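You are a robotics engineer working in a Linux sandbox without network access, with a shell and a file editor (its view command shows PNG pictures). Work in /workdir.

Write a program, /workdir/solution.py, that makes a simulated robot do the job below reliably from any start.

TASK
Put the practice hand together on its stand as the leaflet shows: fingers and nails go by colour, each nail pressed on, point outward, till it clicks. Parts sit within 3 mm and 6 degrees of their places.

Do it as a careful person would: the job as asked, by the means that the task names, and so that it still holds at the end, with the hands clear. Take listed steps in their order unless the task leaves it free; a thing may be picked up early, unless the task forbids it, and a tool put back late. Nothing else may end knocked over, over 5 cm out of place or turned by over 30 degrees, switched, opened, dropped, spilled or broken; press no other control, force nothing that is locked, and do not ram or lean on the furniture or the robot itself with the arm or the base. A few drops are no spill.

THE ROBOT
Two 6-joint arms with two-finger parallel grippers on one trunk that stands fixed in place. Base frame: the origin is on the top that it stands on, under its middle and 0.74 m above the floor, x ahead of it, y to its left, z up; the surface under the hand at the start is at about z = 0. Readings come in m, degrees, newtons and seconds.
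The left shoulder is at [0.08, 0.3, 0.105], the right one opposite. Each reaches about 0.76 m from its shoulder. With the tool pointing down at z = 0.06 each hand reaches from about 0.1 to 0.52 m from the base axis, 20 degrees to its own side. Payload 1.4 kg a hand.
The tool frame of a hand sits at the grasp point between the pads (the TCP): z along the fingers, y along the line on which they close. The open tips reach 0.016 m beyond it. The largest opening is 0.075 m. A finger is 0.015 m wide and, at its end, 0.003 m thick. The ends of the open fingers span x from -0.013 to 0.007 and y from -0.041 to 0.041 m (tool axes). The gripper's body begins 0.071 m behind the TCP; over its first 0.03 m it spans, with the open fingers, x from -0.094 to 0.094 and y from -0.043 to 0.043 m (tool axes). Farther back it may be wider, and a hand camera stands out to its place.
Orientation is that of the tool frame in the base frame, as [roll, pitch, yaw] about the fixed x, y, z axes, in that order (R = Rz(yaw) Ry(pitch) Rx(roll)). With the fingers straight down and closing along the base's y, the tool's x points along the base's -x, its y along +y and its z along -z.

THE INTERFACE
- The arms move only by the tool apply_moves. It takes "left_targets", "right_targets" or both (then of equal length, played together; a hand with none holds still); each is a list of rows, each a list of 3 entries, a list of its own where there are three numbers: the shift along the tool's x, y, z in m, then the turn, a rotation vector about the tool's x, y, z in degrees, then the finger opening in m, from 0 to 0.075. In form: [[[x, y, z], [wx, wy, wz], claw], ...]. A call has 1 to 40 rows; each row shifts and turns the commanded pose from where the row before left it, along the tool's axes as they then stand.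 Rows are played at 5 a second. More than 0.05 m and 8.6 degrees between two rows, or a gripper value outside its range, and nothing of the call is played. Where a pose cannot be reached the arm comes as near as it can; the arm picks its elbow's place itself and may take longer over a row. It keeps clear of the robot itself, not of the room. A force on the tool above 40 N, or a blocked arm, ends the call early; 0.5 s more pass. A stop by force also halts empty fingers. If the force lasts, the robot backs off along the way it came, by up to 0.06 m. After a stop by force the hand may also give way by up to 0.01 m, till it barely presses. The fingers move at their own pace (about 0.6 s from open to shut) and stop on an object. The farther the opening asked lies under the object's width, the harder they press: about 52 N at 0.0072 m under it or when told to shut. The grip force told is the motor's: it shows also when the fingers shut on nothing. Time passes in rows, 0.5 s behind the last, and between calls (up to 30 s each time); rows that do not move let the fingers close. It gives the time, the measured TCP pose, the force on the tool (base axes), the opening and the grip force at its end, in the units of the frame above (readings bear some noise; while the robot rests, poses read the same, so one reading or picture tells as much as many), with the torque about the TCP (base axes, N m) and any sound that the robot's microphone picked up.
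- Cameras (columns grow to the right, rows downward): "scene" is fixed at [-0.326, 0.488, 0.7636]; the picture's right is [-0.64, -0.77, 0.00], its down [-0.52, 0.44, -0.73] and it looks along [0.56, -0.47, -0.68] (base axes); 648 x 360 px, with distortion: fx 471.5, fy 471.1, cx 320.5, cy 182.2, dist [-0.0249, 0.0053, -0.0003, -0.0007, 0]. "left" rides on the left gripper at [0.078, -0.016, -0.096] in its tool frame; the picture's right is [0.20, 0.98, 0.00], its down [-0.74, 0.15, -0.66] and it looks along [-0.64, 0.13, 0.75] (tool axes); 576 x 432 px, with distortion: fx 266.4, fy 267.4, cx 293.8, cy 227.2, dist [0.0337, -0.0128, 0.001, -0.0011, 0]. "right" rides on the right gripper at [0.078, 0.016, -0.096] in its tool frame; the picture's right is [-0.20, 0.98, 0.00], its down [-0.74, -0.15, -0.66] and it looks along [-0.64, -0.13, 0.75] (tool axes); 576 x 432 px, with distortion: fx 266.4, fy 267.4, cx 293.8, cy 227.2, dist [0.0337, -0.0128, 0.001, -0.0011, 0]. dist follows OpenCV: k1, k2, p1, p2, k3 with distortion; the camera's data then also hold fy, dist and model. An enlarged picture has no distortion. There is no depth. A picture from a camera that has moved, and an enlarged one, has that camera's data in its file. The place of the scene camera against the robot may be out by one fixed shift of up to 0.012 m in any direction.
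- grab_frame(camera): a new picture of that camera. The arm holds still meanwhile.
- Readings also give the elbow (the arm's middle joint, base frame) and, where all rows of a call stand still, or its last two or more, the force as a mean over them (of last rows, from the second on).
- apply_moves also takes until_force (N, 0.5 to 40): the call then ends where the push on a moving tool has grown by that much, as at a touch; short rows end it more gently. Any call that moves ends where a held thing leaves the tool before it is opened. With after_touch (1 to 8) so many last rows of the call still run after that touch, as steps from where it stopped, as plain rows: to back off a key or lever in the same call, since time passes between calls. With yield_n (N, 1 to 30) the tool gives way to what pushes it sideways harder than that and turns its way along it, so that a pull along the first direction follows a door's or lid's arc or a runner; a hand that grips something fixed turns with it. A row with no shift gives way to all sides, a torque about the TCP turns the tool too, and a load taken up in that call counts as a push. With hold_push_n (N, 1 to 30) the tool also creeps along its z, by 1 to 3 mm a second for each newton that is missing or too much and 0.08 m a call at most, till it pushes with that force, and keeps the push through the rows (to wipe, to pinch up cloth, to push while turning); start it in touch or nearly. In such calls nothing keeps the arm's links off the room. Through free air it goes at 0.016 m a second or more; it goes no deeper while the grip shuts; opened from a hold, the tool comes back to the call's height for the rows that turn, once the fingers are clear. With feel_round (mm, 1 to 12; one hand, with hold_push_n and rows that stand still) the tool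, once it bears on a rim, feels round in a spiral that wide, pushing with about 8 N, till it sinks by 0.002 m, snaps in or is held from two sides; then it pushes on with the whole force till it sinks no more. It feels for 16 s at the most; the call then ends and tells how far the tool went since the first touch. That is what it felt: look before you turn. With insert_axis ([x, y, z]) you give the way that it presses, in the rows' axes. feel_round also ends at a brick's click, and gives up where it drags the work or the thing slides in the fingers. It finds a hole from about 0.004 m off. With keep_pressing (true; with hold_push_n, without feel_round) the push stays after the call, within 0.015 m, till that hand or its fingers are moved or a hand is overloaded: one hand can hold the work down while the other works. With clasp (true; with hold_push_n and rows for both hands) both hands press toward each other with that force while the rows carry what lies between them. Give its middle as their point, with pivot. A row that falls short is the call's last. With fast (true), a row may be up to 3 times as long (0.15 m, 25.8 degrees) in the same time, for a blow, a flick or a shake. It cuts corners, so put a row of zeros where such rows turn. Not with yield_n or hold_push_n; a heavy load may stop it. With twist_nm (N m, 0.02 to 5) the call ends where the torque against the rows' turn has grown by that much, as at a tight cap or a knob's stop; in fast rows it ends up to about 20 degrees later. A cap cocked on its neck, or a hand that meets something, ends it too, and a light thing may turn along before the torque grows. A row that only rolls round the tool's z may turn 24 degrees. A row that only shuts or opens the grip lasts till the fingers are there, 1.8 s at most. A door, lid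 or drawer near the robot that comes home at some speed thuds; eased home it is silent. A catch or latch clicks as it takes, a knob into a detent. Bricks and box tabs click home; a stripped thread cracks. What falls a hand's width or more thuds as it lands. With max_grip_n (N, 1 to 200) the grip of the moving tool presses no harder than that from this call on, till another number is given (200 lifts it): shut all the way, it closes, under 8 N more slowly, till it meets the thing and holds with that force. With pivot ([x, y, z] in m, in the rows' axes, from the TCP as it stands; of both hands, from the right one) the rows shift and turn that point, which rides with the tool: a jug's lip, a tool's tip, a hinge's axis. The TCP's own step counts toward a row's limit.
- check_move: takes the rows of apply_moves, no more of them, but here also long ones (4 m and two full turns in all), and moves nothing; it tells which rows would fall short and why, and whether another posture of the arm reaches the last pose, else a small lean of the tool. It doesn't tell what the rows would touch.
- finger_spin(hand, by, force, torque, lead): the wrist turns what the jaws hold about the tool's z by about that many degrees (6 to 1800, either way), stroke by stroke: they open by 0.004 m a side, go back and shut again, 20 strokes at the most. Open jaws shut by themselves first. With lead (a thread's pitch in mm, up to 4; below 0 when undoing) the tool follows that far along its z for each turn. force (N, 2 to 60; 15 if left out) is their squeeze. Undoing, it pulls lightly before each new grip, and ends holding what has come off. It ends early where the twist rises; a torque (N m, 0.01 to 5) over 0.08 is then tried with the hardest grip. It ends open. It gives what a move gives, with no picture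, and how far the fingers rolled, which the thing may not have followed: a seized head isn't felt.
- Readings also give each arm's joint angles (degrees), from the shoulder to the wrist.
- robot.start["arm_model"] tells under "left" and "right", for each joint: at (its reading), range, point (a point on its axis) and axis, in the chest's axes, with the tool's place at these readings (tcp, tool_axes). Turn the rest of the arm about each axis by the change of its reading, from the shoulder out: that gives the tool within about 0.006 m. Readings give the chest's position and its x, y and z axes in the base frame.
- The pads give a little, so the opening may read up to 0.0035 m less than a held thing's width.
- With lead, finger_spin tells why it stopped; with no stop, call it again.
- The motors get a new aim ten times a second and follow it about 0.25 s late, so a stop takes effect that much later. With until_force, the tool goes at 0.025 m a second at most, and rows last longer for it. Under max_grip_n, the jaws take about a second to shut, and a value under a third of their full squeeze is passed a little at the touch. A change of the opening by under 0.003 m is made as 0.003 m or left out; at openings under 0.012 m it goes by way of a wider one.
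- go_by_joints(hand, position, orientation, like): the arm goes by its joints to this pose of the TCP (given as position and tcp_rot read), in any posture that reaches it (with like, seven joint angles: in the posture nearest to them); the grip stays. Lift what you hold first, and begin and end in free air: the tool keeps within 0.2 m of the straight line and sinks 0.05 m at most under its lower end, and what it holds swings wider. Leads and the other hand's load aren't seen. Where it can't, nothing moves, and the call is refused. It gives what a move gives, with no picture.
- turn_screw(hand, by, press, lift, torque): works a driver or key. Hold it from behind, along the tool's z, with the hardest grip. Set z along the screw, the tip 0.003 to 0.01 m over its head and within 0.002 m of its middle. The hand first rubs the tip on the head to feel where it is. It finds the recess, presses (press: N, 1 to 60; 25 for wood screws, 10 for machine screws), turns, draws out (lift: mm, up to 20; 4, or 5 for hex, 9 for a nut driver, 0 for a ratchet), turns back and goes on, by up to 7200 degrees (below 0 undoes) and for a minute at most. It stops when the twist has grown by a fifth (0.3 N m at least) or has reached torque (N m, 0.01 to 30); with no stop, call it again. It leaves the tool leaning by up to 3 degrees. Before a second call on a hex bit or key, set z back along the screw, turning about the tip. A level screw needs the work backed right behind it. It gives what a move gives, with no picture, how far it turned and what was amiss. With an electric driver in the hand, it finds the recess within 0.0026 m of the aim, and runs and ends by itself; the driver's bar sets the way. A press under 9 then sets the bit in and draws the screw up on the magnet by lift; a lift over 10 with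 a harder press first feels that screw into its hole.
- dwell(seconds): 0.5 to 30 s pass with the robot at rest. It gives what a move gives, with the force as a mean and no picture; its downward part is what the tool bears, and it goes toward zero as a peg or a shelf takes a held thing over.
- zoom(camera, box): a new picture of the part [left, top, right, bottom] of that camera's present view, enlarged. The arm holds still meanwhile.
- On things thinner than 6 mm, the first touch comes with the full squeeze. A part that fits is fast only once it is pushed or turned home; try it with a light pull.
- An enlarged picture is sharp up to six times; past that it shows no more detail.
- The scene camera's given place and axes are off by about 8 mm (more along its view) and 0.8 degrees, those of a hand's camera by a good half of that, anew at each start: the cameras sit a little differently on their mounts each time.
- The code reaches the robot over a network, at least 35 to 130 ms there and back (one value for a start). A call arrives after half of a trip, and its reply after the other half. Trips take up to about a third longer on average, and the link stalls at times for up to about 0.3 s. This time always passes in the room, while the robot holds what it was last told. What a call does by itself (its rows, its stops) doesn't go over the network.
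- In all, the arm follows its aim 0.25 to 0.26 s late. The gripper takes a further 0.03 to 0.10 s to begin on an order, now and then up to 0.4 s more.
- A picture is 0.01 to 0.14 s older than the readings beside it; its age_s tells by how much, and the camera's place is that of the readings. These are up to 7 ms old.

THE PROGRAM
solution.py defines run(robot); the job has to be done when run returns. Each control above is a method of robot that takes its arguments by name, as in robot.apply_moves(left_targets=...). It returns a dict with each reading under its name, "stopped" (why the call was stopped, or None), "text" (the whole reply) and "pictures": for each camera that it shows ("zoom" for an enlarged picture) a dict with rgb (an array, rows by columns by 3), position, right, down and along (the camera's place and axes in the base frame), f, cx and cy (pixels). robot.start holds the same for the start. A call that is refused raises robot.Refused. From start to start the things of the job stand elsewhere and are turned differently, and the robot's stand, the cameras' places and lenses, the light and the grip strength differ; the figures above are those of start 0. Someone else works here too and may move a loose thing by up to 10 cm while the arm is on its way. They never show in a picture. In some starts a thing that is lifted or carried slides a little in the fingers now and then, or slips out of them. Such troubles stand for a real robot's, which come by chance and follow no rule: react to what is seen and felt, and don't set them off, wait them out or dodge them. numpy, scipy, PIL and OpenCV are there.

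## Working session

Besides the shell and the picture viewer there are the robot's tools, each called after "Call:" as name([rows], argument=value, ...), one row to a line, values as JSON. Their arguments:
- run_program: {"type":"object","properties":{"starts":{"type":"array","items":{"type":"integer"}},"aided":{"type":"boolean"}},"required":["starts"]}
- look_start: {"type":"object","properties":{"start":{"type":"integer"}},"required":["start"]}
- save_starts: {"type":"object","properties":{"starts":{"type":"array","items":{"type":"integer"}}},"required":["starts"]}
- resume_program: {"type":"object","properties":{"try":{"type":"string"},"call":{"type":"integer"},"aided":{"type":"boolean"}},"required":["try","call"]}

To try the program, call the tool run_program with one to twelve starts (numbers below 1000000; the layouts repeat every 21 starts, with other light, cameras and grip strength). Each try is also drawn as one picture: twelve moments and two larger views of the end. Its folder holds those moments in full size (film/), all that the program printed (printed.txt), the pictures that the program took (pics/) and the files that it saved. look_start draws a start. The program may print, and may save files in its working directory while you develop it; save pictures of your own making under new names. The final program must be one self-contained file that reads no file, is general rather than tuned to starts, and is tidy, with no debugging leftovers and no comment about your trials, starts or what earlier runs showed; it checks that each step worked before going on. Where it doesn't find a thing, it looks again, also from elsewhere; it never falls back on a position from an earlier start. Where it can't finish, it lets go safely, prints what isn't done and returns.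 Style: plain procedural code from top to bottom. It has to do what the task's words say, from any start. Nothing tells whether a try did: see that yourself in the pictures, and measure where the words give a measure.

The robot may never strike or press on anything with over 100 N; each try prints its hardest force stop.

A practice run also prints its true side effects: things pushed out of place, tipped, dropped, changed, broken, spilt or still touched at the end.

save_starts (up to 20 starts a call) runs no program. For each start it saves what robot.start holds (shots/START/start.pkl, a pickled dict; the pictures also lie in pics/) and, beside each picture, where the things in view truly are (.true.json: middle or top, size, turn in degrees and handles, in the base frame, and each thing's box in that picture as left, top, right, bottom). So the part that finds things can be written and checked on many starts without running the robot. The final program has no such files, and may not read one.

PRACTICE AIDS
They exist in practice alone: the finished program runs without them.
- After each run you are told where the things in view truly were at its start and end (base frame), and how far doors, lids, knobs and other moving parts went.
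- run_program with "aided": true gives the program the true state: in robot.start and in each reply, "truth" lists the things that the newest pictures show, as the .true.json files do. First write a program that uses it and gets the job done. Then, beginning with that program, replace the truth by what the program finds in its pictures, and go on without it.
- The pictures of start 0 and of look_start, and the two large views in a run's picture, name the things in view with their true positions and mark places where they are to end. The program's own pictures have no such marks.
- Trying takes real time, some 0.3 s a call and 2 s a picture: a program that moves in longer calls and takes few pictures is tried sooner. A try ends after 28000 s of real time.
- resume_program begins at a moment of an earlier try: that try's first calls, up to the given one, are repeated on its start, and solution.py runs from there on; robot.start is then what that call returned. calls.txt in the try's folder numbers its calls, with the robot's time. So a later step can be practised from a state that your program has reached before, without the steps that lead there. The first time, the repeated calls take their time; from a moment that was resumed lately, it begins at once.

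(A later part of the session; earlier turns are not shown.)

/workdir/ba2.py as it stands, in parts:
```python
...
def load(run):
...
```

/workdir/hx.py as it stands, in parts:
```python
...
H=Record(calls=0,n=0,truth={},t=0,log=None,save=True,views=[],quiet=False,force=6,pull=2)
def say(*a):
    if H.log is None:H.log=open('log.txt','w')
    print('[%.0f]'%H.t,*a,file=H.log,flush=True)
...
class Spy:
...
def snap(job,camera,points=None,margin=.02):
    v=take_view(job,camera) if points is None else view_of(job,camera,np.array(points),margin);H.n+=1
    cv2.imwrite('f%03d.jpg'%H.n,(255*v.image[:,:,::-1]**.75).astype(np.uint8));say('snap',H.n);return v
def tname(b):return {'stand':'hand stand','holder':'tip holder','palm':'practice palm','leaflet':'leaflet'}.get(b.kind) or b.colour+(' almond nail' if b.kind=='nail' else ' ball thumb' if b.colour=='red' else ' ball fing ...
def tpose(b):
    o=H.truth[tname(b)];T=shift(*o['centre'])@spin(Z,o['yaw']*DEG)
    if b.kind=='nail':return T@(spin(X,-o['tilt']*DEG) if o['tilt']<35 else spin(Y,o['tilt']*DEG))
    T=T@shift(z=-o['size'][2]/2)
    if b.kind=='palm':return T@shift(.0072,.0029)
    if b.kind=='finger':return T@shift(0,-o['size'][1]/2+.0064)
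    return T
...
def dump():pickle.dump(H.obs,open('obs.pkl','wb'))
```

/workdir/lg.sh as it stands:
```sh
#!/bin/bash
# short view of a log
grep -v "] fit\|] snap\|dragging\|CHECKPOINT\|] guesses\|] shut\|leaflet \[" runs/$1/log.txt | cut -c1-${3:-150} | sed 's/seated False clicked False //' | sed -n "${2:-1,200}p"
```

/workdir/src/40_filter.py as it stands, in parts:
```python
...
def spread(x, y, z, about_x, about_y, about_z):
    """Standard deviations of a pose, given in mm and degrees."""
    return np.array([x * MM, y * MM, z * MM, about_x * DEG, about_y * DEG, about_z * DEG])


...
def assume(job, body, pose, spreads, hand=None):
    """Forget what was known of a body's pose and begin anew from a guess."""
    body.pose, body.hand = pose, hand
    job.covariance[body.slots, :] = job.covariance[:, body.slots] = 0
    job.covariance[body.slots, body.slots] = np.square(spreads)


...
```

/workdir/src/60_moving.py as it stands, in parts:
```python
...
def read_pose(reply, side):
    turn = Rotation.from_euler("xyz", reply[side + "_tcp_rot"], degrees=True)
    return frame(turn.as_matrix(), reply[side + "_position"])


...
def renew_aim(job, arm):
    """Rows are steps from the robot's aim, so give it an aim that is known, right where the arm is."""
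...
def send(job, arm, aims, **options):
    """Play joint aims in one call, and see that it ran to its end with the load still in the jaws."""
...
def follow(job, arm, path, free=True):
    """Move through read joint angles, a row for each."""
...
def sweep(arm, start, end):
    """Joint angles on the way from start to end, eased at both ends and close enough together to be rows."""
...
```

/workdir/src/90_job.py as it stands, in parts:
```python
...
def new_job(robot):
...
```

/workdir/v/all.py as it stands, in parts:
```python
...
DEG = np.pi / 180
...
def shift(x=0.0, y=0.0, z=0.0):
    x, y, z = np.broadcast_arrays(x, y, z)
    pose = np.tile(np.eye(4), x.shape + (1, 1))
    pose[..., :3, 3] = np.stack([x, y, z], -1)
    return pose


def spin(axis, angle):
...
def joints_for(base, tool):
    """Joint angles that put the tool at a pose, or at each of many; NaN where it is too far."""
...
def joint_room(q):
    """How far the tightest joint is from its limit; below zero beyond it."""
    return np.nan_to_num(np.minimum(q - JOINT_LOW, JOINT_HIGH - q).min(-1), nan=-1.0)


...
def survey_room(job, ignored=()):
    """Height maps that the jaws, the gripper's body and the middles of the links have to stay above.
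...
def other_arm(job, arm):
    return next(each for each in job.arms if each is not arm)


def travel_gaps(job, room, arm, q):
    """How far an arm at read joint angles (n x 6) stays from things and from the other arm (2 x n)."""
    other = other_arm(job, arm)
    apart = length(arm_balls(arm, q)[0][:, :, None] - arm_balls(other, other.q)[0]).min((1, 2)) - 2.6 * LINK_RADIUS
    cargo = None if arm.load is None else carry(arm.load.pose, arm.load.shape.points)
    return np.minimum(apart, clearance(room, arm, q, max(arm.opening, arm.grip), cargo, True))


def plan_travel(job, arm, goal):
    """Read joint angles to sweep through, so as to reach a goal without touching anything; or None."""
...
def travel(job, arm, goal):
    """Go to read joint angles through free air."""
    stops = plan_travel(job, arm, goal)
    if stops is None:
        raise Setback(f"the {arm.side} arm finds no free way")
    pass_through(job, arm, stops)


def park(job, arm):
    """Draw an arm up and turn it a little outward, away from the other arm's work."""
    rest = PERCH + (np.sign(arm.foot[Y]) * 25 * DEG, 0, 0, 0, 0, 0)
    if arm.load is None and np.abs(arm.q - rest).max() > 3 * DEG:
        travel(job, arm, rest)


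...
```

```bash
cd /workdir && ./lg.sh 033_start19 1,400 170 | grep -v "advance\|peek" | cut -c1-165
```

```text
[1] renewed left [0.04, -0.0, 0.0, 0.0, -0.0, 0.04]
[11] renewed right [-0.04, -0.02, 0.01, 0.01, 0.0, -0.04]
[34] TRAILS right [ 0.   1.  -1.1  0.6  0.4  0.2] at [ 55.2  24.7  79.2  82.8 -12.6  78.6]
[78] pick left [ -0.  -44.6  18.9 -90.    0.  171. ] cost 0.2
[89] deliver [  2.  -44.8  18.5 -89.6  -1.7 172. ] seat 0.1 rest 1.3 [293. 399.]
[92] STOPPED stopped in row 7 (left hand): the held thing left the tool; the commanded pose is now the measured one
[92] SETBACK the palm slipped out of the jaws
[99] pick left [ -0.  -44.6  18.9 -90.    0.  171. ] cost 0.2
[110] TRAILS left [-0.  -1.  -1.   1.1  0.1  0. ] at [  6.5  15.5 104.1  52.6   0.1  -4.6]
[111] deliver [  0.  -44.8  21.7 -88.    7.4 170.1] seat 0.2 rest 1.4 [341. 355.]
[117] TRAILS left [-0.  -1.3  0.5 -0.4  0.   0.2] at [  5.7  16.2 102.9  51.4  -6.4   6. ]
[119] review palm [179.1  -1.6 -13.    1.2   0.9   1. ] TRUE off [178.5  -7.7 -12.    1. ] tilt 0
[119] pick left [ -0.  -53.6  18.9 -90.    0.  171. ] cost 0.2
[122] TRAILS left [-0.1  0.3  1.1 -0.9 -0.4 -0.2] at [ 8.7 19.5 98.5 54.3  1.7 10.1]
[125] TRAILS left [-0.1  0.   1.  -0.6  0.2 -0.2] at [  8.7  21.4 102.3  48.6   2.1  10.1]
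[130] TRAILS left [-0.  -1.  -1.   1.2 -0.   0.1] at [ 8.9 20.2 99.1 53.3  1.8 10.1]
[131] deliver [  1.7 -55.1  19.7 -89.4  -0.2 170.9] seat 0.1 rest 1.3 [341. 357.]
[134] STOPPED stopped in row 7 (left hand): the held thing left the tool; the commanded pose is now the measured one
[134] SETBACK the palm slipped out of the jaws
[142] pick left [ -0.  -44.6  18.9 -90.    0.  171. ] cost 0.2
[152] TRAILS left [ 0.3 -1.1 -0.6  0.6  0.1  0.4] at [ -7.8   9.9 109.5  53.8  -0.3  -0.7]
[154] deliver [  1.8 -43.9  18.1 -89.8  -0.6 172.1] seat 0.1 rest 1.5 [347. 341.]
[155] TRAILS left [ 0.2  0.4 -1.2  1.2  0.3  0.4] at [ 4.8 17.6 97.  59.5  3.4 19.6]
[162] review palm [165.2 -11.4 -12.3   1.    0.6 -13.8] TRUE off [164.3 -16.2 -12.  -14. ] tilt 0
[162] pick left [ -0.  -44.6  18.9 -90.    0.  171. ] cost 0.2
[171] TRAILS left [-0.  -1.4 -0.1  0.3 -0.   0.1] at [  4.1  18.9 100.6  53.9   3.2  20.2]
[172] deliver [  1.6 -44.5  19.2 -90.3  -1.3 171.8] seat 0.1 rest 1.3 [353. 343.]
[178] TRAILS left [ 0.3 -1.6  0.7  0.6  0.1  0.4] at [-19.9  18.4  92.9  62.   -1.6 -17.4]
[199] set in 0 0 [ 0.4 -1.1  1.1  0.3  0.1  0.5] TRUE off [-0.7 -0.2  1.  -1. ] tilt 1
[202] review palm [ 0.9  0.4  0.1  0.8  0.6 -0.5] TRUE off [-0.7 -0.2  0.  -1. ] tilt 0
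[202] DONE palm TRUE off [-0.7 -0.2  0.  -1. ] tilt 0
[202] pick left [   0.    30.7   18.6   90.     0.  -171. ] cost 0.1
[210] TRAILS left [-0.2 -0.2  2.3 -1.3 -0.2  0.2] at [-69.4  45.3  58.6  77.3   9.4 -85. ]
[216] deliver [   0.3   29.7   19.5   90.5    0.8 -169.8] seat 0.0 rest 1.2 [ 125. -127.]
[226] TRAILS left [-0.3  0.7  0.1 -0.1 -0.3 -0.3] at [-50.1  15.4 103.9  64.7  -9.7  69.8]
[246] set in 0 0 [ 0.2  1.6  0.7  1.3 -0.6 -0.1] TRUE off [ 0.6  1.4  0.5 -0.2] tilt 1
[250] review red finger [ 0.7  0.5  2.1  0.6 -0.8 -0.2] TRUE off [ 0.6  1.4 -0.5 -0.2] tilt 0
[250] DONE red finger TRUE off [ 0.6  1.4 -0.5 -0.2] tilt 0
[250] pick left [   0.    41.6   18.6   90.     0.  -171. ] cost 0.2
[265] deliver [   0.1   42.    18.9   90.2    1.7 -171.4] seat 0.1 rest 1.3 [295. -21.]
[293] set in 0 0 [ 1.  -0.5  0.6  1.  -0.6 -0. ] TRUE off [ 0.3  1.1 -0.5 -0.2] tilt 2
[296] review yellow finger [ 1.2 -1.3  3.2  0.3 -2.7 -0. ] TRUE off [ 0.3  1.1 -0.5 -0.2] tilt 0
[296] DONE yellow finger TRUE off [ 0.3  1.1 -0.5 -0.2] tilt 0
[296] pick right [   0.    46.8   18.6   90.     0.  -171. ] cost 0.6
[305] TRAILS left [-0.  -0.8  1.3 -0.3  0.3 -0.4] at [25.1 -8.8 46.4 80.2 -0.1  0.3]
[313] TRAILS right [ 0.5  0.4  0.7 -0.6 -0.4  1. ] at [ 16.8 -12.7 134.5  57.2   7.4 -75.8]
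[319] SETBACK the jaws missed the green finger
[328] pick right [   2.2   38.9   19.6  -90.    -8.  -153. ] cost 1.6
[339] deliver [   1.9   38.1   21.4  -90.6   -7.2 -150.4] seat inf rest 1.5 [ 285. -387.]
[348] review green finger [-560.8   -6.2   -8.2    1.9    1.7 -122.4] TRUE off [-561.7   -4.4  -12.5 -122.5] tilt 0
[348] pick right [   0.    46.8   18.6   90.     0.  -171. ] cost 0.2
[364] deliver [  -0.1   46.9   18.6   89.9    0.7 -170.4] seat 0.4 rest 1.4 [ 257. -363.]
[370] TRAILS right [-0.1  0.8 -1.5  0.7 -0.4 -0.3] at [  79.3   48.3   45.6   81.1    4.9 -104.6]
[373] TRAILS right [ 0.1  1.3 -2.3  0.8  0.5  0.4] at [  81.2   49.9   42.    82.     7.5 -103.3]
[375] TRAILS right [-0.  -0.1 -2.   0.7  0.1  0.4] at [  81.4   48.8   50.8   74.5    8.  -103.2]
[377] TRAILS right [-0.3 -0.6 -0.8 -0.3 -0.4  0. ] at [  81.1   46.3   55.7   70.3    6.6 -103.5]
[379] TRAILS right [-0.2 -0.2 -1.3  0.2  0.1  0. ] at [  81.2   45.6   57.1   68.8    8.2 -103.3]
[382] TRAILS right [ 0.  -0.5 -1.   0.1 -0.2  0.1] at [  81.3   45.    58.5   67.4    8.1 -103.3]
[384] TRAILS right [-0.  -0.5 -1.   0.1  0.2  0.2] at [  81.3   44.4   59.6   66.5    8.2 -103.4]
[386] TRAILS right [ 0.  -0.5 -1.   0.3  0.2  0.2] at [  81.3   43.2   61.8   64.6    8.2 -103.3]
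[388] TRAILS right [-0.1 -0.4 -1.   0.3 -0.2  0.1] at [  81.3   42.5   63.    63.6    8.1 -103.2]
[390] TRAILS right [-0.  -1.2  0.5 -1.   0.1  0.1] at [  81.3   42.7   62.6   63.9    8.3 -103.3]
[394] TRAILS right [ 0.1 -0.4 -1.1  0.1  0.3  0.2] at [  81.2   40.8   65.9   61.1    8.3 -103.3]
[406] set in 0 0 [-6.5  0.6 14.9 -2.6 -0.1  0.6] TRUE off [-6.   2.1 13.5  0.5] tilt 4
[408] TRAILS right [-0.3  0.7 -1.3  0.4  0.   0.4] at [  80.6   45.    56.6   69.5    6.7 -103.3]
[410] TRAILS right [-0.2 -0.5 -1.3  0.3  0.2  0.3] at [  80.6   44.    59.8   66.8    6.9 -103.1]
[412] TRAILS right [-0.1 -0.5 -1.1  0.1 -0.1  0.1] at [  80.6   43.3   60.9   65.2    6.8 -103.2]
[416] TRAILS right [-0.1 -0.4 -1.1  0.   0.1  0.1] at [  80.8   41.4   64.1   62.7    6.9 -103.1]
[421] TRAILS right [-0.2 -0.5 -1.   0.3  0.1  0.1] at [  80.8   38.9   68.8   57.8    7.4 -103.1]
[423] TRAILS right [ 0.  -0.2 -1.2  0.3 -0.3  0.3] at [  80.8   38.2   69.8   56.9    6.8 -103.2]
[435] set in 0 0 [-6.4 -0.2 14.7 -1.7 -0.3  0. ] TRUE off [-5.7  1.  13.5 -0.5] tilt 4
[437] TRAILS right [-0.1  1.4 -2.4  1.1  0.1  0.6] at [  80.3   43.5   59.2   67.2    6.7 -103.4]
[440] TRAILS right [-0.1 -0.4 -1.8  0.6 -0.5  0.1] at [  80.6   43.    61.5   64.4    6.  -103. ]
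[442] TRAILS right [-0.  -0.3 -1.2  0.3  0.3  0. ] at [  80.6   42.    62.7   63.2    6.1 -102.9]
[445] TRAILS right [ 0.  -0.4 -1.1 -0.1  0.3  0.1] at [  80.5   41.2   64.3   62.     6.1 -102.9]
[451] TRAILS right [-0.  -0.3 -1.1 -0.   0.5  0.1] at [  80.4   38.2   69.8   56.6    6.2 -102.8]
[453] TRAILS right [-0.  -0.  -1.6  0.2  0.5  0.2] at [  80.5   37.4   71.4   55.4    6.2 -102.8]
[457] TRAILS right [-0.1 -0.5 -1.1  0.2  0.2  0. ] at [  80.6   36.2   73.9   52.4    6.6 -102.7]
[466] set in 1.8 0 [-4.8  1.8 14.4 -2.7  0.1  0.7] TRUE off [-4.   3.  12.5  0.5] tilt 5
[468] TRAILS right [-0.2  1.1 -1.5  0.5 -0.3  0.1] at [  80.3   41.9   61.6   65.3    5.9 -103.6]
[472] TRAILS right [-0.1 -1.  -0.1 -0.8 -0.4  0.2] at [  80.4   41.8   63.4   63.5    6.  -103.2]
[474] TRAILS right [-0.  -1.  -0.3 -0.6 -0.4  0.3] at [  80.4   41.6   63.6   63.2    6.  -103.3]
[477] TRAILS right [ 0.  -0.4 -1.2  0.2  0.5  0.2] at [  80.4   40.2   65.7   61.3    5.8 -103.2]
[480] TRAILS right [-0.1 -1.   0.  -0.7  0.   0.1] at [  80.4   39.9   66.2   60.7    6.1 -103.1]
[483] TRAILS right [-0.1 -0.3 -1.1  0.1  0.4  0.1] at [  80.3   38.2   69.4   57.9    6.2 -103.1]
[495] set in -1.8 0 [-8.8  1.4 14.5 -1.7 -0.   0.3] TRUE off [-8.   2.1 13.5  0.5] tilt 5
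[497] TRAILS right [ 0.2  0.9 -1.1  0.2 -0.2  0.5] at [  80.2   42.4   60.6   66.     6.  -103.3]
[501] TRAILS right [ 0.3 -1.  -0.1 -0.7 -0.2  0.2] at [  80.1   41.6   62.8   63.3    4.7 -103.1]
[506] TRAILS right [ 0.  -0.3 -1.2  0.1  0.6  0.2] at [  80.2   40.    65.3   61.2    4.9 -103. ]
[521] set in 0 1.8 [-5.   1.5 14.6 -3.1 -0.7  0.3] TRUE off [-5.   3.  12.5  0.5] tilt 6
[523] TRAILS right [-0.4  1.3 -2.1  0.7 -0.7 -0.3] at [  80.2   42.2   61.1   65.6    6.3 -103.4]
[529] TRAILS right [-0.1 -1.1 -0.  -0.5 -0.4  0.2] at [  80.4   41.8   62.8   62.9    6.4 -103.2]
[546] set in 0 -1.8 [-7.2 -1.3 13.4 -1.8 -0.2 -0.3] TRUE off [-6.8  0.1 13.5 -0.5] tilt 6
[548] SETBACK the green finger did not go in
[549] TRAILS right [-0.1  0.8 -1.4  0.7 -0.1 -0.1] at [  80.1   41.7   55.6   71.2    6.3 -103.9]
[550] deliver [  -1.1   46.3   19.1   89.6   -4.6 -170.9] seat 0.1 rest 1.6 [241.  27.]
[566] review green finger [-146.    31.5  -12.5    2.6   -0.4  128.7] TRUE off [-145.4   30.8  -12.5  128.5] tilt 0
[566] pick right [   0.    46.8   18.6   90.     0.  -171. ] cost 0.1
[575] deliver [  -0.6   47.    18.6   90.    -0.6 -169.3] seat 0.1 rest 1.3 [235.  19.]
[586] TRAILS right [ 0.2  1.3 -2.2  0.8  0.3 -0. ] at [  79.8   44.3   51.9   75.1    7.5 -103.5]
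[589] TRAILS right [ 0.3  1.7 -2.9  1.2  0.7  0.7] at [  81.4   46.5   47.9   77.2    8.3 -103.2]
[591] TRAILS right [ 0.   1.  -1.6  0.5  0.2  0.3] at [  81.8   46.5   55.1   70.7    8.9 -102.7]
[594] TRAILS right [-0.1  0.1 -2.   0.8  0.3  0.4] at [  81.5   43.    62.7   63.3    9.1 -102.6]
[607] TRAILS right [-0.  -0.2 -1.6  0.4  0.3  0.2] at [  81.7   38.2   70.8   55.9    9.5 -102.4]
[615] set in 0 0 [-5.5  0.8 13.1 -1.4  0.3  0.3] TRUE off [-5.   2.  13.5  0.5] tilt 5
[618] TRAILS right [-0.1 -0.9 -0.1 -0.7  0.3  0.2] at [  81.1   42.3   62.7   64.2    8.3 -102.5]
[620] TRAILS right [-0.1 -1.  -0.3 -0.9 -0.4  0.2] at [  81.3   42.3   62.7   63.6    8.3 -102.5]
[622] TRAILS right [ 0.  -0.9 -0.6 -0.8  0.   0.1] at [  81.3   42.2   62.7   63.5    8.3 -102.5]
[641] set in 0 0 [ 0.2  0.8  0.1  0.8 -1.1  0.5] TRUE off [-0.8 -0.1  1.5 -0.5] tilt 6
[644] review green finger [-1.  -0.6  1.7  0.6  3.6 -0. ] TRUE off [-0.8 -0.1 -0.5 -0.5] tilt 0
[644] DONE green finger TRUE off [-0.8 -0.1 -0.5 -0.5] tilt 0
[644] pick right [ -2.2  41.4  19.   90.   -8.  180. ] cost 0.5
[649] TRAILS right [ 0.   0.8  0.4 -1.3  0.   0.9] at [ 81.3   2.9 117.3  47.1  -0.5 -84.2]
[652] TRAILS right [ 0.3  0.7  0.1 -1.2  0.4  0.8] at [ 81.1   5.2 121.8  40.5  -0.5 -83.9]
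[658] deliver [  -2.4   40.8   19.1   90.3  -12.5 -179.5] seat 0.1 rest 1.5 [211. -27.]
[661] TRAILS right [-0.1  0.9 -1.6  0.5  0.1 -0.2] at [ 77.5  50.2  41.   70.3  -1.4 -89.1]
[664] TRAILS right [-0.1  0.6 -2.3  0.8  0.1 -0.1] at [ 77.8  50.5  40.7  71.1  -0.5 -89.4]
[666] TRAILS right [ 0.1 -0.2 -1.7  0.1 -0.2  0.1] at [ 77.8  48.5  49.9  63.9  -0.7 -89.2]
[668] TRAILS right [-0.2  0.2 -2.2  0.4 -0.2 -0.1] at [ 77.8  47.3  51.3  61.8  -1.5 -89.4]
[670] TRAILS right [-0.   1.1 -1.7  0.2  0.5  0.1] at [ 77.8  47.3  52.4  61.1  -1.1 -89.3]
[672] TRAILS right [ 0.  -0.3 -1.7  0.2  0.5  0.2] at [ 77.8  47.1  53.3  60.4  -1.  -89.3]
[674] TRAILS right [ 0.  -0.8 -0.6 -0.6  0.5  0.3] at [ 77.8  47.2  53.2  60.4  -1.  -89.2]
[676] TRAILS right [ 0.  -0.3 -1.6  0.1  0.5  0.3] at [ 77.8  46.6  54.3  59.6  -0.9 -89.3]
[681] TRAILS right [ 0.  -0.9 -0.3 -0.7  0.   0.1] at [ 77.9  45.1  57.   57.1  -0.5 -89. ]
[694] set in 0 0 [-5.4 -0.1 16.3 -2.5 -3.4  0.3] TRUE off [-5.3  1.3 14.5  0.8] tilt 10
[696] TRAILS right [-0.2  1.7 -2.9  1.1 -0.4  0.4] at [ 77.1  50.2  45.2  67.5  -2.7 -89.5]
[698] TRAILS right [-0.2  1.9 -2.9  1.2 -0.1  0. ] at [ 76.9  50.3  45.1  67.5  -3.2 -90. ]
[700] TRAILS right [-0.1  1.3 -2.4  0.4  0.4  0.2] at [ 77.   50.3  46.9  66.3  -2.9 -90. ]
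[702] TRAILS right [-0.2 -0.8 -0.8 -0.5  0.3  0.1] at [ 77.1  50.2  47.   65.9  -2.8 -89.9]
[704] TRAILS right [-0.1 -0.  -1.9  0.3 -0.2  0.2] at [ 77.1  49.   48.6  64.7  -2.9 -89.9]
[708] TRAILS right [-0.1  0.1 -2.1  0.5 -0.2  0.2] at [ 77.1  47.5  51.8  62.1  -2.9 -89.9]
[713] TRAILS right [-0.1 -0.  -1.8  0.2  0.3  0.2] at [ 77.1  45.6  55.5  59.1  -2.8 -89.9]
[715] TRAILS right [-0.1 -0.7 -0.5 -0.9  0.   0.2] at [ 77.1  45.6  55.6  59.   -2.8 -89.8]
[726] set in 0 0 [-4.5 -0.7 16.5 -1.4 -2.8  0.3] TRUE off [-4.4  1.6 14.5  0.8] tilt 9
[728] TRAILS right [-0.3  1.8 -3.2  1.4 -0.4 -0.2] at [ 76.8  54.8  36.4  73.4  -3.6 -89.9]
[730] TRAILS right [-0.4  3.  -5.9  2.9 -0.4 -0.3] at [ 76.7  55.5  36.1  73.8  -3.8 -89.9]
[731] DESYNC right [-0.4  3.  -5.9  2.9 -0.4 -0.3] at [ 76.7  55.5  36.   73.9  -3.8 -89.9]
[732] renewed right [-0.1, -0.4, 1.12, -0.88, -0.09, 0.2]
[732] SETBACK the right arm was held up
[732] deliver [ -1.6  40.2  19.1  90.   -8.6 177.8] seat 0.1 rest 1.8 [219.  25.]
[737] TRAILS right [ 0.3  0.2  0.4 -0.4  0.5  0.2] at [ 79.5  13.  110.7  42.6  -2.3 -86.9]
[742] review blue finger [-176.7    3.7  -11.6   -0.3    0.9   -0.3] TRUE off [-176.1    4.1  -12.5   -0.2] tilt 0
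[742] pick right [ -2.2  41.4  19.   90.   -8.  180. ] cost 0.5
[746] TRAILS right [ 0.2  0.8  0.5 -0.5  0.3  0.2] at [ 80.5  11.9 107.1  47.6  -0.5 -86.1]
[753] deliver [  -2.6   43.4   19.8   90.4  -12.9 -179.3] seat 0.1 rest 1.6 [219.  15.]
[756] TRAILS right [-0.1  1.3 -1.9  1.  -0.2 -0.2] at [ 77.4  49.1  42.   69.9  -0.9 -89.4]
[758] TRAILS right [ 0.3  1.4 -2.6  1.6  0.5  0.4] at [ 77.7  49.1  42.3  69.3  -0.5 -89.4]
[765] TRAILS right [-0.  -0.7 -0.6  0.3  0.1  0.1] at [ 78.1  48.6  49.6  63.1  -0.7 -89.2]
[780] set in 0 0 [-1.2  0.5  1.2  0.3 -0.3  0.7] TRUE off [ 0.2  0.4  0.5 -0.2] tilt 5
[784] review blue finger [-1.1 -0.4  2.   0.8  0.9  0.9] TRUE off [ 0.5 -0.6 -0.5 -0.2] tilt 0
[784] DONE blue finger TRUE off [ 0.5 -0.6 -0.5 -0.2] tilt 0
[784] pick left [   2.2   28.8   19.6  -90.    -8.  -171. ] cost 0.7
[804] TRAILS left [ 0.   0.5  1.2 -1.1  0.6  0.2] at [-62.1  48.   60.5  62.5   8.9 -96.1]
[811] deliver [   1.7   29.3   20.7  -89.5   -8.3 -170.9] seat 0.4 rest 1.7 [ 213. -109.]
[830] set in 0 0 [ 0.4  1.  -0.6  2.   0.4  0.4] TRUE off [ 0.6 -1.1 -0.5  0. ] tilt 2
[833] review purple finger [ 0.2  2.1  2.7  1.6 -1.3  0.2] TRUE off [ 0.1 -0.2 -0.5  0. ] tilt 0
[833] DONE purple finger TRUE off [ 0.1 -0.2 -0.5  0. ] tilt 0
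[833] pick left [  0.   -1.4  14.7  90.    0.  180. ] cost 0.1
[852] deliver [   0.7   -1.2   13.2   90.2    2.3 -178.8] seat 0.0 rest 1.1 [ 265. -113.]
[878] pressed 0 0 False settled 0.2 depth 6.3 [-0.1  0.6  1.5  0.1 -0.6 -0.2] TRUE off [-0.5  0.2  3.   0. ] tilt 1
[881] review red nail [-0.2  0.1  1.6  1.  -1.5 -0.5] TRUE off [-0.  -0.7  3.   0. ] tilt 2
[891] TEXT heard: snap
[895] review red nail [ 0.1 -0.3  1.1 -3.3 -2.6 -0.4] TRUE off [-0.5  0.2  2.   0. ] tilt 7
[895] DONE red nail TRUE off [-0.5  0.2  2.   0. ] tilt 7
[895] pick right [  0.   -3.6  14.7 -90.    0.  180. ] cost 0.8
[908] TRAILS right [ 0.1  0.2  0.5 -0.  -0.1  0.7] at [  0.8   6.2 115.   55.2  21.1  81.6]
[920] deliver [   1.5   -3.8   15.7  -91.1   -6.6 -178.8] seat inf rest 1.9 [269.  -5.]
[930] review yellow nail [-143.5  -16.3  -12.8  -22.2    1.8    1.6] TRUE off [-144.7  -17.9  -15.     2. ] tilt 24
[930] pick left [  0.   -1.4  14.7  90.    0.  180. ] cost 0.1
[947] TRAILS left [ 0.   1.2 -0.  -0.5 -0.8  0.2] at [-72.3  22.2 102.4  56.3 -22.6  86.8]
[959] deliver [   0.8   -0.8   13.7   90.7    3.5 -180. ] seat 0.1 rest 1.3 [329.   7.]
[976] TEXT heard: snap
[978] pressed 0 0 True settled 0.1 depth 6.9 [-0.3  0.2  0.4  0.6  0.  -0.1] TRUE off [ 0.  -0.1  2.   1. ] tilt 1
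[981] review yellow nail [-0.4  0.2  0.6  1.6 -0.4  0.2] TRUE off [ 0.  -0.1  2.   1. ] tilt 1
[981] DONE yellow nail TRUE off [ 0.  -0.1  2.   1. ] tilt 1
[994] TRAILS right [ 0.1  0.2  0.8 -0.5 -0.2 -0.5] at [ 25.4  -1.6 112.2  34.9 -30.7 -17.5]
[1001] identified green nail [343.4 -61.7  19.1  88.8   1.1  -0.1] T [343. -63.  20.] yaw 90 tilt 0
[1001] pick right [ -2.2  -3.6  15.4 -90.    8.  180. ] cost 0.6
[1016] deliver [ -1.7  -2.8  17.5 -90.1   6.5 174.8] seat 0.6 rest 1.7 [405.  -1.]
[1020] TRAILS right [ 0.2  1.4 -1.5  0.5  0.4  0.2] at [71.5 45.7 44.9 76.   0.6 68.3]
[1022] TRAILS right [ 0.3  1.1 -1.1  0.4 -0.3 -0.1] at [71.8 46.3 44.  76.2  0.4 67.7]
[1049] pressed 0 0 False settled 3.1 depth 15.5 [-12.2   1.1  -2.5   0.7   3.4   0.1] TRUE off [-12.3  -0.6   1.    1. ] tilt 2
[1051] TRAILS right [ 0.   0.7 -1.5  1.   0.1 -0.1] at [72.5 43.8 55.1 68.9  3.3 68.2]
[1053] review green nail [-11.8   2.1  -4.1   1.7  -2.8  -1. ] TRUE off [-13.3  -0.6  -4.   -3.8] tilt 43
[1053] SETBACK neither arm can reach
[1056] TRAILS right [ 0.1  1.4 -1.7  1.   0.1 -0. ] at [72.3 44.4 46.7 75.9  3.2 68. ]
[1057] SETBACK neither arm can reach
[1057] SETBACK neither arm can reach
[1057] SETBACK neither arm can reach
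[1057] SETBACK neither arm can reach
[1057] SETBACK neither arm can reach
[1057] SETBACK neither arm can reach
[1057] SETBACK neither arm can reach
[1057] SETBACK neither arm can reach
[1057] SETBACK neither arm can reach
[1057] SETBACK neither arm can reach
[1057] SETBACK neither arm can reach
[1057] SETBACK neither arm can reach
[1057] FAILED green nail TRUE off [-13.3  -0.6  -4.   -3.8] tilt 43
```

```bash
cd /workdir && sed -i 's/grep -v "] fit/grep -av "] TRAILS\\|] fit/' lg.sh && cat > solution.py <<'EOF'
import sys; sys.path.insert(0,'/workdir')
from ex import *
def run(robot):
    job=new_job(Spy(robot));L=[]
    def go(a,q,tag):
        send(job,a,sweep(a,a.aim,q)[:38]);
        if np.abs(a.aim-q).max()>1e-9:send(job,a,sweep(a,a.aim,q))
        q1=a.q.copy();send(job,a,[a.aim]*8);L.append((tag,a.aim.copy(),q1,a.q.copy()))
    for a in job.arms:
        go(a,np.r_[a.q[0],LOOKOUT[1:]],'w');go(a,PERCH,'w');go(a,PERCH+(np.sign(a.foot[Y])*25*DEG,0,0,0,0,0),'w')
    a=job.arms[1]
    for rep in (0,1):
      for s in (-25,78):
        go(a,PERCH+(s*DEG,0,0,0,0,0),'w')
        for r in list(np.arange(.25,.505,.05))+[.52,.53,.52]+list(np.arange(.5,.24,-.05)):
            T=shift(*a.foot)@spin(Z,s*DEG)@shift(r,0,.1)@DOWN@spin(Y,-12*DEG);q=joints_for(a.base,T)
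            if joint_room(q)>0:go(a,q,'%d/%d'%(rep,s))
        go(a,PERCH+(s*DEG,0,0,0,0,0),'w')
      a.lags*=0;renew_aim(job,a)
    pickle.dump(L,open('L.pkl','wb'))
EOF
```

```text
(no output)
```

Call:
run_program(starts=[19], aided=true)

```text
start 19: the program ran to its end; ended at 222 s after 110 calls; force stops 0; side effects: none; picture: runs/034_start19/film.png
truly, at the start (base frame, m): hand stand middle [0.288, 0.171, 0.015], turned 88.0 degrees; practice palm middle [0.299, 0.395, 0.011], turned 114.0 degrees; red ball thumb middle [0.144, -0.15, 0.008], turned -74.0 degrees; yellow ball finger middle [0.303, -0.005, 0.008], turned -71.0 degrees; green ball finger middle [0.264, -0.318, 0.008], turned 0.0 degrees; blue ball finger middle [0.172, -0.007, 0.008], turned 72.0 degrees; purple ball finger middle [0.237, -0.184, 0.008], turned 124.0 degrees; red almond nail middle [0.266, -0.104, 0.006], turned 94.0 degrees; yellow almond nail middle [0.358, -0.319, 0.006], turned 8.0 degrees; green almond nail middle [0.343, -0.063, 0.02], turned 90.0 degrees; blue almond nail middle [0.418, -0.084, 0.006], turned -7.0 degrees; purple almond nail middle [0.245, -0.238, 0.006], turned 53.0 degrees; tip holder middle [0.347, -0.155, 0.01], turned 90.0 degrees; leaflet middle [0.598, 0.039, 0.133], turned -77.0 degrees; tall glass middle [0.69, -0.449, 0.075], turned -90.0 degrees
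truly, at the end (base frame, m): hand stand middle [0.288, 0.171, 0.015], turned 88.0 degrees; practice palm middle [0.299, 0.395, 0.011], turned 114.0 degrees; yellow ball finger middle [0.303, -0.005, 0.008], turned -71.0 degrees; green ball finger middle [0.264, -0.318, 0.008], turned 0.0 degrees; blue ball finger middle [0.172, -0.007, 0.008], turned 72.0 degrees; purple ball finger middle [0.237, -0.184, 0.008], turned 124.0 degrees; yellow almond nail middle [0.358, -0.319, 0.006], turned 8.0 degrees; green almond nail middle [0.343, -0.063, 0.02], turned 90.0 degrees; blue almond nail middle [0.418, -0.084, 0.006], turned -7.0 degrees; purple almond nail middle [0.245, -0.238, 0.006], turned 53.0 degrees
```

```bash
cd /workdir && cat > p1.py <<'EOF'
from hx import *
np.set_printoptions(precision=2)
B=shift(.06,-.3,.105)
for tag,aim,q1,q2 in pickle.load(open('runs/%s/L.pkl'%sys.argv[1],'rb')):
    if tag[0] in sys.argv[2]:print(tag,(aim/DEG).round().astype(int)[[1,2,3]],((aim-q1)/DEG),((aim-q2)/DEG)[1:4])
EOF
python3 p1.py 034_start19 0w; python3 p1.py 034_start19 1 | sed -n '1~3p'; cat runs/034_start19/log.txt
```

```text
w [-10  70  80] [-0.08 -0.21 -0.2  -0.09  0.09  0.11] [-0.09 -0.26 -0.05]
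w [-10  48  80] [ 0.64  0.4  -0.65  0.16  0.38  0.25] [ 0.38 -0.65  0.17]
w [-10  48  80] [ 0.17 -0.26  0.5  -0.14  0.23  0.12] [-0.23  0.43 -0.1 ]
w [-10  70  80] [-0.1  -0.99  1.22 -1.13 -0.04 -0.29] [-0.99  1.22 -1.13]
w [-10  48  80] [ 0.51  0.11 -1.19 -0.02  0.45  0.25] [ 0.11 -1.1  -0.01]
w [-10  48  80] [-0.46 -0.38  0.35 -0.17 -0.17  0.02] [-0.4   0.42 -0.21]
w [-10  48  80] [-0.41 -0.4   0.42 -0.21 -0.12  0.04] [-0.4   0.42 -0.21]
0/-25 [ -6 115  59] [ 0.15  0.24 -0.04  0.1  -0.11 -0.05] [ 0.24 -0.06  0.12]
0/-25 [  5 104  59] [ 0.03  0.68 -0.97  0.59 -0.26 -0.26] [ 0.65 -0.92  0.57]
0/-25 [16 92 61] [-0.18  0.74 -1.18  0.84 -0.3  -0.46] [ 0.71 -1.12  0.81]
0/-25 [27 75 65] [-0.16  0.65 -1.09  0.93 -0.32 -0.54] [ 0.62 -1.02  0.9 ]
0/-25 [41 53 74] [-0.26  1.37 -1.92  1.15 -0.34 -0.64] [ 1.24 -1.73  1.08]
0/-25 [41 53 74] [-0.23  1.23 -1.71  1.08 -0.34 -0.62] [ 1.2  -1.66  1.05]
0/-25 [27 75 65] [-0.02 -0.7   0.19 -0.5  -0.28 -0.41] [-0.68  0.13 -0.44]
0/-25 [16 92 61] [-0.04 -1.01  0.87 -0.56 -0.27 -0.33] [-0.99  0.84 -0.55]
0/-25 [  5 104  59] [ 0.16 -0.9   0.75 -0.55 -0.23 -0.14] [-0.89  0.71 -0.53]
0/-25 [ -6 115  59] [ 0.44 -0.71  0.58 -0.47 -0.19  0.04] [-0.61  0.49 -0.48]
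w [-10  48  80] [ 0.22  0.03 -0.49  0.26  0.36 -0.13] [ 0.07 -0.57  0.3 ]
w [-10  48  80] [ 0.89 -0.21  0.49 -0.28  0.45  0.18] [-0.28  0.64 -0.37]
0/78 [ -6 115  59] [ 0.03  0.85 -0.54  0.19  0.28 -0.07] [ 0.77 -0.49  0.12]
0/78 [  5 104  59] [ 0.18  0.68 -1.05  0.27  0.36  0.27] [ 0.66 -1.01  0.25]
0/78 [16 92 61] [ 0.54  0.81 -0.8   0.59  0.46  0.72] [ 0.74 -0.78  0.64]
0/78 [27 75 65] [ 0.44  0.97 -0.75  0.47  0.54  0.63] [ 0.93 -0.66  0.43]
0/78 [41 53 74] [ 0.38  1.52 -1.45  0.62  0.53  0.57] [ 1.46 -1.32  0.55]
0/78 [41 53 74] [ 0.36  1.6  -1.56  0.75  0.53  0.55] [ 1.58 -1.52  0.74]
0/78 [27 75 65] [ 0.2  -0.32 -0.12 -0.16  0.46  0.3 ] [-0.28 -0.37  0.05]
0/78 [16 92 61] [ 0.14 -0.12 -0.52  0.24  0.43  0.14] [-0.15 -0.5   0.15]
0/78 [  5 104  59] [ 0.2  -0.54  0.46 -0.32  0.4  -0.  ] [-0.52  0.42 -0.3 ]
0/78 [ -6 115  59] [-0.09 -0.33  0.32 -0.19  0.14 -0.29] [-0.31  0.28 -0.17]
w [-10  48  80] [ 0.19 -0.04 -0.07  0.21  0.03  0.23] [-0.03 -0.07  0.21]
w [-10  48  80] [0.44 0.18 0.05 0.06 0.73 0.44] [0.14 0.13 0.03]
w [-10  48  80] [ 0.44 -0.44  0.2   0.14  0.61  0.11] [-0.46  0.27  0.1 ]
w [-10  48  80] [ 0.13 -0.18  0.68 -0.4  -0.04 -0.12] [-0.14  0.6  -0.36]
w [-10  48  80] [ 0.03  0.2  -0.82  0.52  0.02  0.06] [ 0.21 -0.83  0.51]
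1/-25 [ -6 115  59] [-0.24  0.64  0.11 -0.35 -0.31 -0.04] [ 0.57  0.15 -0.42]
1/-25 [27 75 65] [-0.3   0.72 -0.6   0.48 -0.39 -0.39] [ 0.68 -0.53  0.44]
1/-25 [27 75 65] [-0.23 -0.49 -0.64  0.33 -0.34 -0.22] [-0.59 -0.52  0.2 ]
1/-25 [ -6 115  59] [ 0.1  -0.67  0.22 -0.15 -0.28  0.1 ] [-0.65  0.2  -0.16]
1/78 [16 92 61] [ 0.42  0.6  -0.7   0.59  0.46  0.71] [ 0.58 -0.65  0.56]
1/78 [41 53 74] [ 0.39  1.31 -1.77  1.16  0.55  0.67] [ 1.28 -1.73  1.14]
1/78 [  5 104  59] [-0.22 -0.16 -0.02 -0.32  0.36 -0.21] [-0.15 -0.03 -0.32]
[122] renewed right [0.04, -0.01, 0.01, 0.01, 0.12, 0.07]
[222] renewed right [-0.09, -0.01, 0.0, 0.0, -0.08, -0.04]
```

```bash
cd /workdir && cat > p2.py <<'EOF'
from hx import *
np.set_printoptions(precision=2)
for run in sorted(glob.glob('runs/011_start*'))[:3]:
    print(run)
    for f in sorted(glob.glob(run+'/rec_*.pkl'))[10::4]:
        r=pickle.load(open(f,'rb'))['read']
        for side,y in (('right',-.3),):
            q=joints_for(shift(.06,y,.105),read_pose(r,side))/DEG;j=np.array(r[side+'_joint angles'])
            print(q.round(1),j, (q-j[[0,1,3,4,5,6]]).round(1))
s=pickle.load(open('shots/19/start.pkl','rb'));print(s['arm_model']['right']);print({k:v for k,v in s.items() if 'chest' in k})
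EOF
python3 p2.py | cut -c1-1500
```

```text
runs/011_start0
[  0.2 -24.6 104.4  80.4  -0.2  -0.4] [  0.2 -24.6   0.  104.4  80.4  89.8  -0.4] [ -0.  -0.   0.  -0. -90.   0.]
[  0.2 -24.6 104.5  80.4  -0.2  -0.4] [  0.1 -24.6   0.  104.5  80.4  89.8  -0.4] [  0.1   0.   -0.    0.  -90.   -0. ]
[  0.  -24.6 104.6  80.4  -0.3  -0.5] [  0.1 -24.6   0.  104.5  80.4  89.8  -0.4] [ -0.1  -0.    0.1  -0.  -90.1  -0.1]
[ -0.  -24.6 104.6  80.4  -0.3  -0.5] [  0.1 -24.6   0.  104.6  80.4  89.8  -0.4] [ -0.1   0.   -0.    0.  -90.1  -0.1]
[ 48.8 -25.4 104.9  80.2  -0.3  -0.8] [ 48.9 -25.3   0.  104.8  80.2  89.7  -0.8] [ -0.1  -0.1   0.1  -0.  -90.   -0. ]
[ 79.5 -25.  104.7  84.6   9.6  29.5] [ 79.5 -25.1   0.  104.7  84.6  99.6  29.4] [  0.    0.1   0.   -0.  -90.    0.1]
[ 59.8  10.6  94.4  75.6  -9.6 -19.7] [ 59.8  10.6   0.   94.4  75.5  80.4 -19.7] [  0.    0.   -0.    0.1 -90.   -0. ]
runs/011_start108
[  0.6 -24.5 104.4  80.3   0.1   0. ] [  0.6 -24.5   0.  104.5  80.3  90.1   0.1] [  0.    0.   -0.1   0.  -90.   -0.1]
[  0.7 -24.6 104.6  80.3   0.1   0.1] [  0.6 -24.5   0.  104.5  80.3  90.1   0.1] [  0.1  -0.1   0.1  -0.  -90.   -0. ]
[  0.7 -24.6 104.7  80.3   0.1   0.1] [  0.6 -24.6   0.  104.6  80.3  90.1   0.1] [  0.1  -0.    0.1  -0.  -90.   -0. ]
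[  0.6 -24.6 104.6  80.3   0.    0. ] [  0.6 -24.6   0.  104.6  80.3  90.1   0. ] [  0.    0.    0.    0.  -90.1   0. ]
[ 50.2 -25.2 105.1  80.   -0.1   0.1] [ 50.3 -25.2   0.  105.1  80.   90.    0.2] [ -0.1  -0.   -0.    0.  -90.1  -0.1]
[ 65.2  -5.3  90.2  85.3 -14.6  69.6] [65.2 -5.3  0.  90.2 85.3 75.4 69.6] [  0.   0.  -0.  -0. -90.  -0.]
[ 74.6 -20.1 114.7  75.6  -9.9  59.4] [ 74.6 -20.1   0.  114.7  75.6  80.   59.3] [ -0.    0.    0.   -0.  -89.9   0.1]
runs/011_start13
[-62.5 -24.5 104.6  79.8  -0.1  -0.7] [-62.4 -24.6   0.  104.6  79.7  89.9  -0.7] [ -0.1   0.1  -0.    0.1 -90.   -0. ]
[-62.5 -24.6 104.6  79.7  -0.1  -0.8] [-62.5 -24.6   0.  104.7  79.7  89.9  -0.7] [ -0.    0.   -0.1   0.  -90.   -0.1]
[-62.5 -24.6 104.8  79.7  -0.1  -0.7] [-62.5 -24.6   0.  104.7  79.7  89.9  -0.7] [ -0.    0.    0.1   0.  -90.    0. ]
[ 49.6 -25.  104.7  80.2  -0.4  -0.1] [ 49.6 -25.1   0.  104.8  80.1  89.6  -0.2] [  0.    0.1  -0.1   0.1 -90.    0.1]
[ 65.1  -5.4  90.7  84.7 -14.7  69.6] [65.  -5.3  0.  90.8 84.7 75.3 69.5] [  0.1  -0.1  -0.1   0.  -90.    0.1]
{'at': [0.48, 25.99, 0.0, 73.64, 81.45, 89.69, 0.27], 'range': [[-148.0, 173.0], [-88.0, 118.0], [0.0, 0.0], [2.0, 175.0], [-88.0, 88.0], [2.0, 178.0], [-118.0, 118.0]], 'point': [[0.06, -0.3, -0.0409], [0.08, -0.2998, 0.0], [0.08, -0.2998, 0.0], [0.1957, -0.2988, 0.2373], [0.4473, -0.2968, 0.2555], [0.4853, -0.2965, 0.1808], [0.4452, -0.2966, 0.1462]], 'axis': [[0.0, 0.0, 1.0], [-0.0083, 1.0, 0.0], [0.0, 0.0, 0.0], [-0.0083, 1.0, 0.0], [-0.0083, 1.0, 0.0], [-0.9998, -0.0083, 0.019], [-0.019, 0.0053, -0.9998]], 'slides': [False, False, False, False, False, False, False], 'tcp': [0.3987, -0.2961, 0.0161], 'tool_axes': [[-0.9998, -0.0035, 0.019], [-0.0034, 1.0, 0.0054], [-0.019, 0.0053, -0.9998]]}
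{'chest position': [0.0, -0.0001, 0.105], 'chest axes': [[1.0, 0.0, 0.0], [0.0, 1.0, 0.0], [0.0, 0.0, 1.0]]}
```

```bash
cd /workdir && cat > solution.py <<'EOF'
import sys; sys.path.insert(0,'/workdir')
from ex import *
def run(robot):
    job=new_job(Spy(robot));L=[]
    for a in job.arms:
        follow(job,a,sweep(a,a.q,np.r_[a.q[0],LOOKOUT[1:]]),False)
        follow(job,a,np.vstack([sweep(a,a.q,PERCH),sweep(a,PERCH,PERCH+(np.sign(a.foot[Y])*25*DEG,0,0,0,0,0))]),False)
    snap(job,job.scene)
    for b in [job.leaflet,job.stand,job.holder]+job.parts:
        if tname(b) in H.truth:assume(job,b,tpose(b),spread(3,3,.3,.3,.3,2))
    import hx;hx.trails_by=lambda a:0
    room=survey_room(job);R=job.random
    for a in job.arms:
        park(job,other_arm(job,a));n=0;renew_aim(job,a)
        while n<36:
            s=-np.sign(a.foot[Y])*R.uniform(-20,90);r=R.uniform(.22,.56)
            T=shift(*a.foot)@spin(Z,s*DEG)@shift(r,0,R.uniform(.08,.13))@spin(Y,-R.uniform(0,30)*DEG)@spin(X,R.uniform(-20,20)*DEG)@spin(Z,R.uniform(-100,100)*DEG)@DOWN;q=joints_for(a.base,T)
            w=R.choice([-1,1],6)*2.5*DEG
            if joint_room(q)<1*DEG or travel_gaps(job,room,a,np.array([q,q+w,q-w])).min()<.03 or not plan_travel(job,a,q+w):continue
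            try:
                travel(job,a,q+w);o=[]
                for k in (1,-1):
                    send(job,a,np.array([q+k*w*f for f in (1,1,1,.7,.4,.2,.1,0,0)]));o.append(a.q.copy())
                L.append((a.side,q,np.sign(w),o));n+=1
            except Setback as e:say(e)
    pickle.dump(L,open('L.pkl','wb'))
EOF
```

```text
(no output)
```

Call:
run_program(starts=[19,1], aided=true)

```text
start 19: the program ran to its end; ended at 635 s after 226 calls; force stops 0; side effects: none; picture: runs/035_start19/film.png
truly, at the start (base frame, m): hand stand middle [0.288, 0.171, 0.015], turned 88.0 degrees; practice palm middle [0.299, 0.395, 0.011], turned 114.0 degrees; red ball thumb middle [0.144, -0.15, 0.008], turned -74.0 degrees; yellow ball finger middle [0.303, -0.005, 0.008], turned -71.0 degrees; green ball finger middle [0.264, -0.318, 0.008], turned 0.0 degrees; blue ball finger middle [0.172, -0.007, 0.008], turned 72.0 degrees; purple ball finger middle [0.237, -0.184, 0.008], turned 124.0 degrees; red almond nail middle [0.266, -0.104, 0.006], turned 94.0 degrees; yellow almond nail middle [0.358, -0.319, 0.006], turned 8.0 degrees; green almond nail middle [0.343, -0.063, 0.02], turned 90.0 degrees; blue almond nail middle [0.418, -0.084, 0.006], turned -7.0 degrees; purple almond nail middle [0.245, -0.238, 0.006], turned 53.0 degrees; tip holder middle [0.347, -0.155, 0.01], turned 90.0 degrees; leaflet middle [0.598, 0.039, 0.133], turned -77.0 degrees; tall glass middle [0.69, -0.449, 0.075], turned -90.0 degrees
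truly, at the end (base frame, m): hand stand middle [0.288, 0.171, 0.015], turned 88.0 degrees; practice palm middle [0.299, 0.395, 0.011], turned 114.0 degrees; red ball thumb middle [0.144, -0.15, 0.008], turned -74.0 degrees; yellow ball finger middle [0.22, -0.056, 0.008], turned -68.0 degrees; green ball finger middle [0.264, -0.318, 0.008], turned 0.0 degrees; blue ball finger middle [0.172, -0.007, 0.008], turned 72.0 degrees; purple ball finger middle [0.237, -0.184, 0.008], turned 124.0 degrees; red almond nail middle [0.266, -0.104, 0.006], turned 94.0 degrees; yellow almond nail middle [0.358, -0.319, 0.006], turned 8.0 degrees; green almond nail middle [0.343, -0.063, 0.02], turned 90.0 degrees; blue almond nail middle [0.418, -0.084, 0.006], turned -7.0 degrees; purple almond nail middle [0.245, -0.238, 0.006], turned 53.0 degrees; tip holder middle [0.347, -0.155, 0.01], turned 90.0 degrees; leaflet middle [0.598, 0.039, 0.133], turned -77.0 degrees

start 1: the program ran to its end; ended at 657 s after 227 calls; force stops 0; side effects: none; picture: runs/035_start1/film.png
truly, at the start (base frame, m): hand stand middle [0.508, -0.066, 0.015], turned 9.0 degrees; practice palm middle [0.712, 0.081, 0.011], turned -6.0 degrees; red ball thumb middle [0.04, 0.122, 0.008], turned -101.0 degrees; yellow ball finger middle [0.3, 0.124, 0.008], turned 8.0 degrees; green ball finger middle [0.092, -0.014, 0.008], turned -22.0 degrees; blue ball finger middle [0.352, 0.148, 0.008], turned 15.0 degrees; purple ball finger middle [0.226, 0.085, 0.008], turned 3.0 degrees; red almond nail middle [0.336, 0.011, 0.006], turned -155.0 degrees; yellow almond nail middle [0.176, 0.032, 0.006], turned 51.0 degrees; green almond nail middle [0.377, 0.07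, 0.006], turned 52.0 degrees; blue almond nail middle [0.277, -0.236, 0.006], turned 4.0 degrees; purple almond nail middle [0.203, -0.147, 0.006], turned 79.0 degrees; leaflet middle [0.58, -0.344, 0.133], turned 175.0 degrees; tip holder middle [0.245, -0.047, 0.01], turned 0.0 degrees
truly, at the end (base frame, m): hand stand middle [0.508, -0.066, 0.015], turned 9.0 degrees; practice palm middle [0.712, 0.081, 0.011], turned -6.0 degrees; red ball thumb middle [0.04, 0.122, 0.008], turned -101.0 degrees; yellow ball finger middle [0.3, 0.124, 0.008], turned 8.0 degrees; green ball finger middle [0.092, -0.014, 0.008], turned -22.0 degrees; blue ball finger middle [0.352, 0.148, 0.008], turned 15.0 degrees; purple ball finger middle [0.226, 0.085, 0.008], turned 3.0 degrees; red almond nail middle [0.336, 0.011, 0.006], turned -155.0 degrees; yellow almond nail middle [0.176, 0.032, 0.006], turned 51.0 degrees; green almond nail middle [0.377, 0.07, 0.006], turned 52.0 degrees; blue almond nail middle [0.277, -0.236, 0.006], turned 4.0 degrees; purple almond nail middle [0.203, -0.147, 0.006], turned 79.0 degrees; tip holder middle [0.245, -0.047, 0.01], turned 0.0 degrees; leaflet middle [0.58, -0.344, 0.133], turned 175.0 degrees
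```

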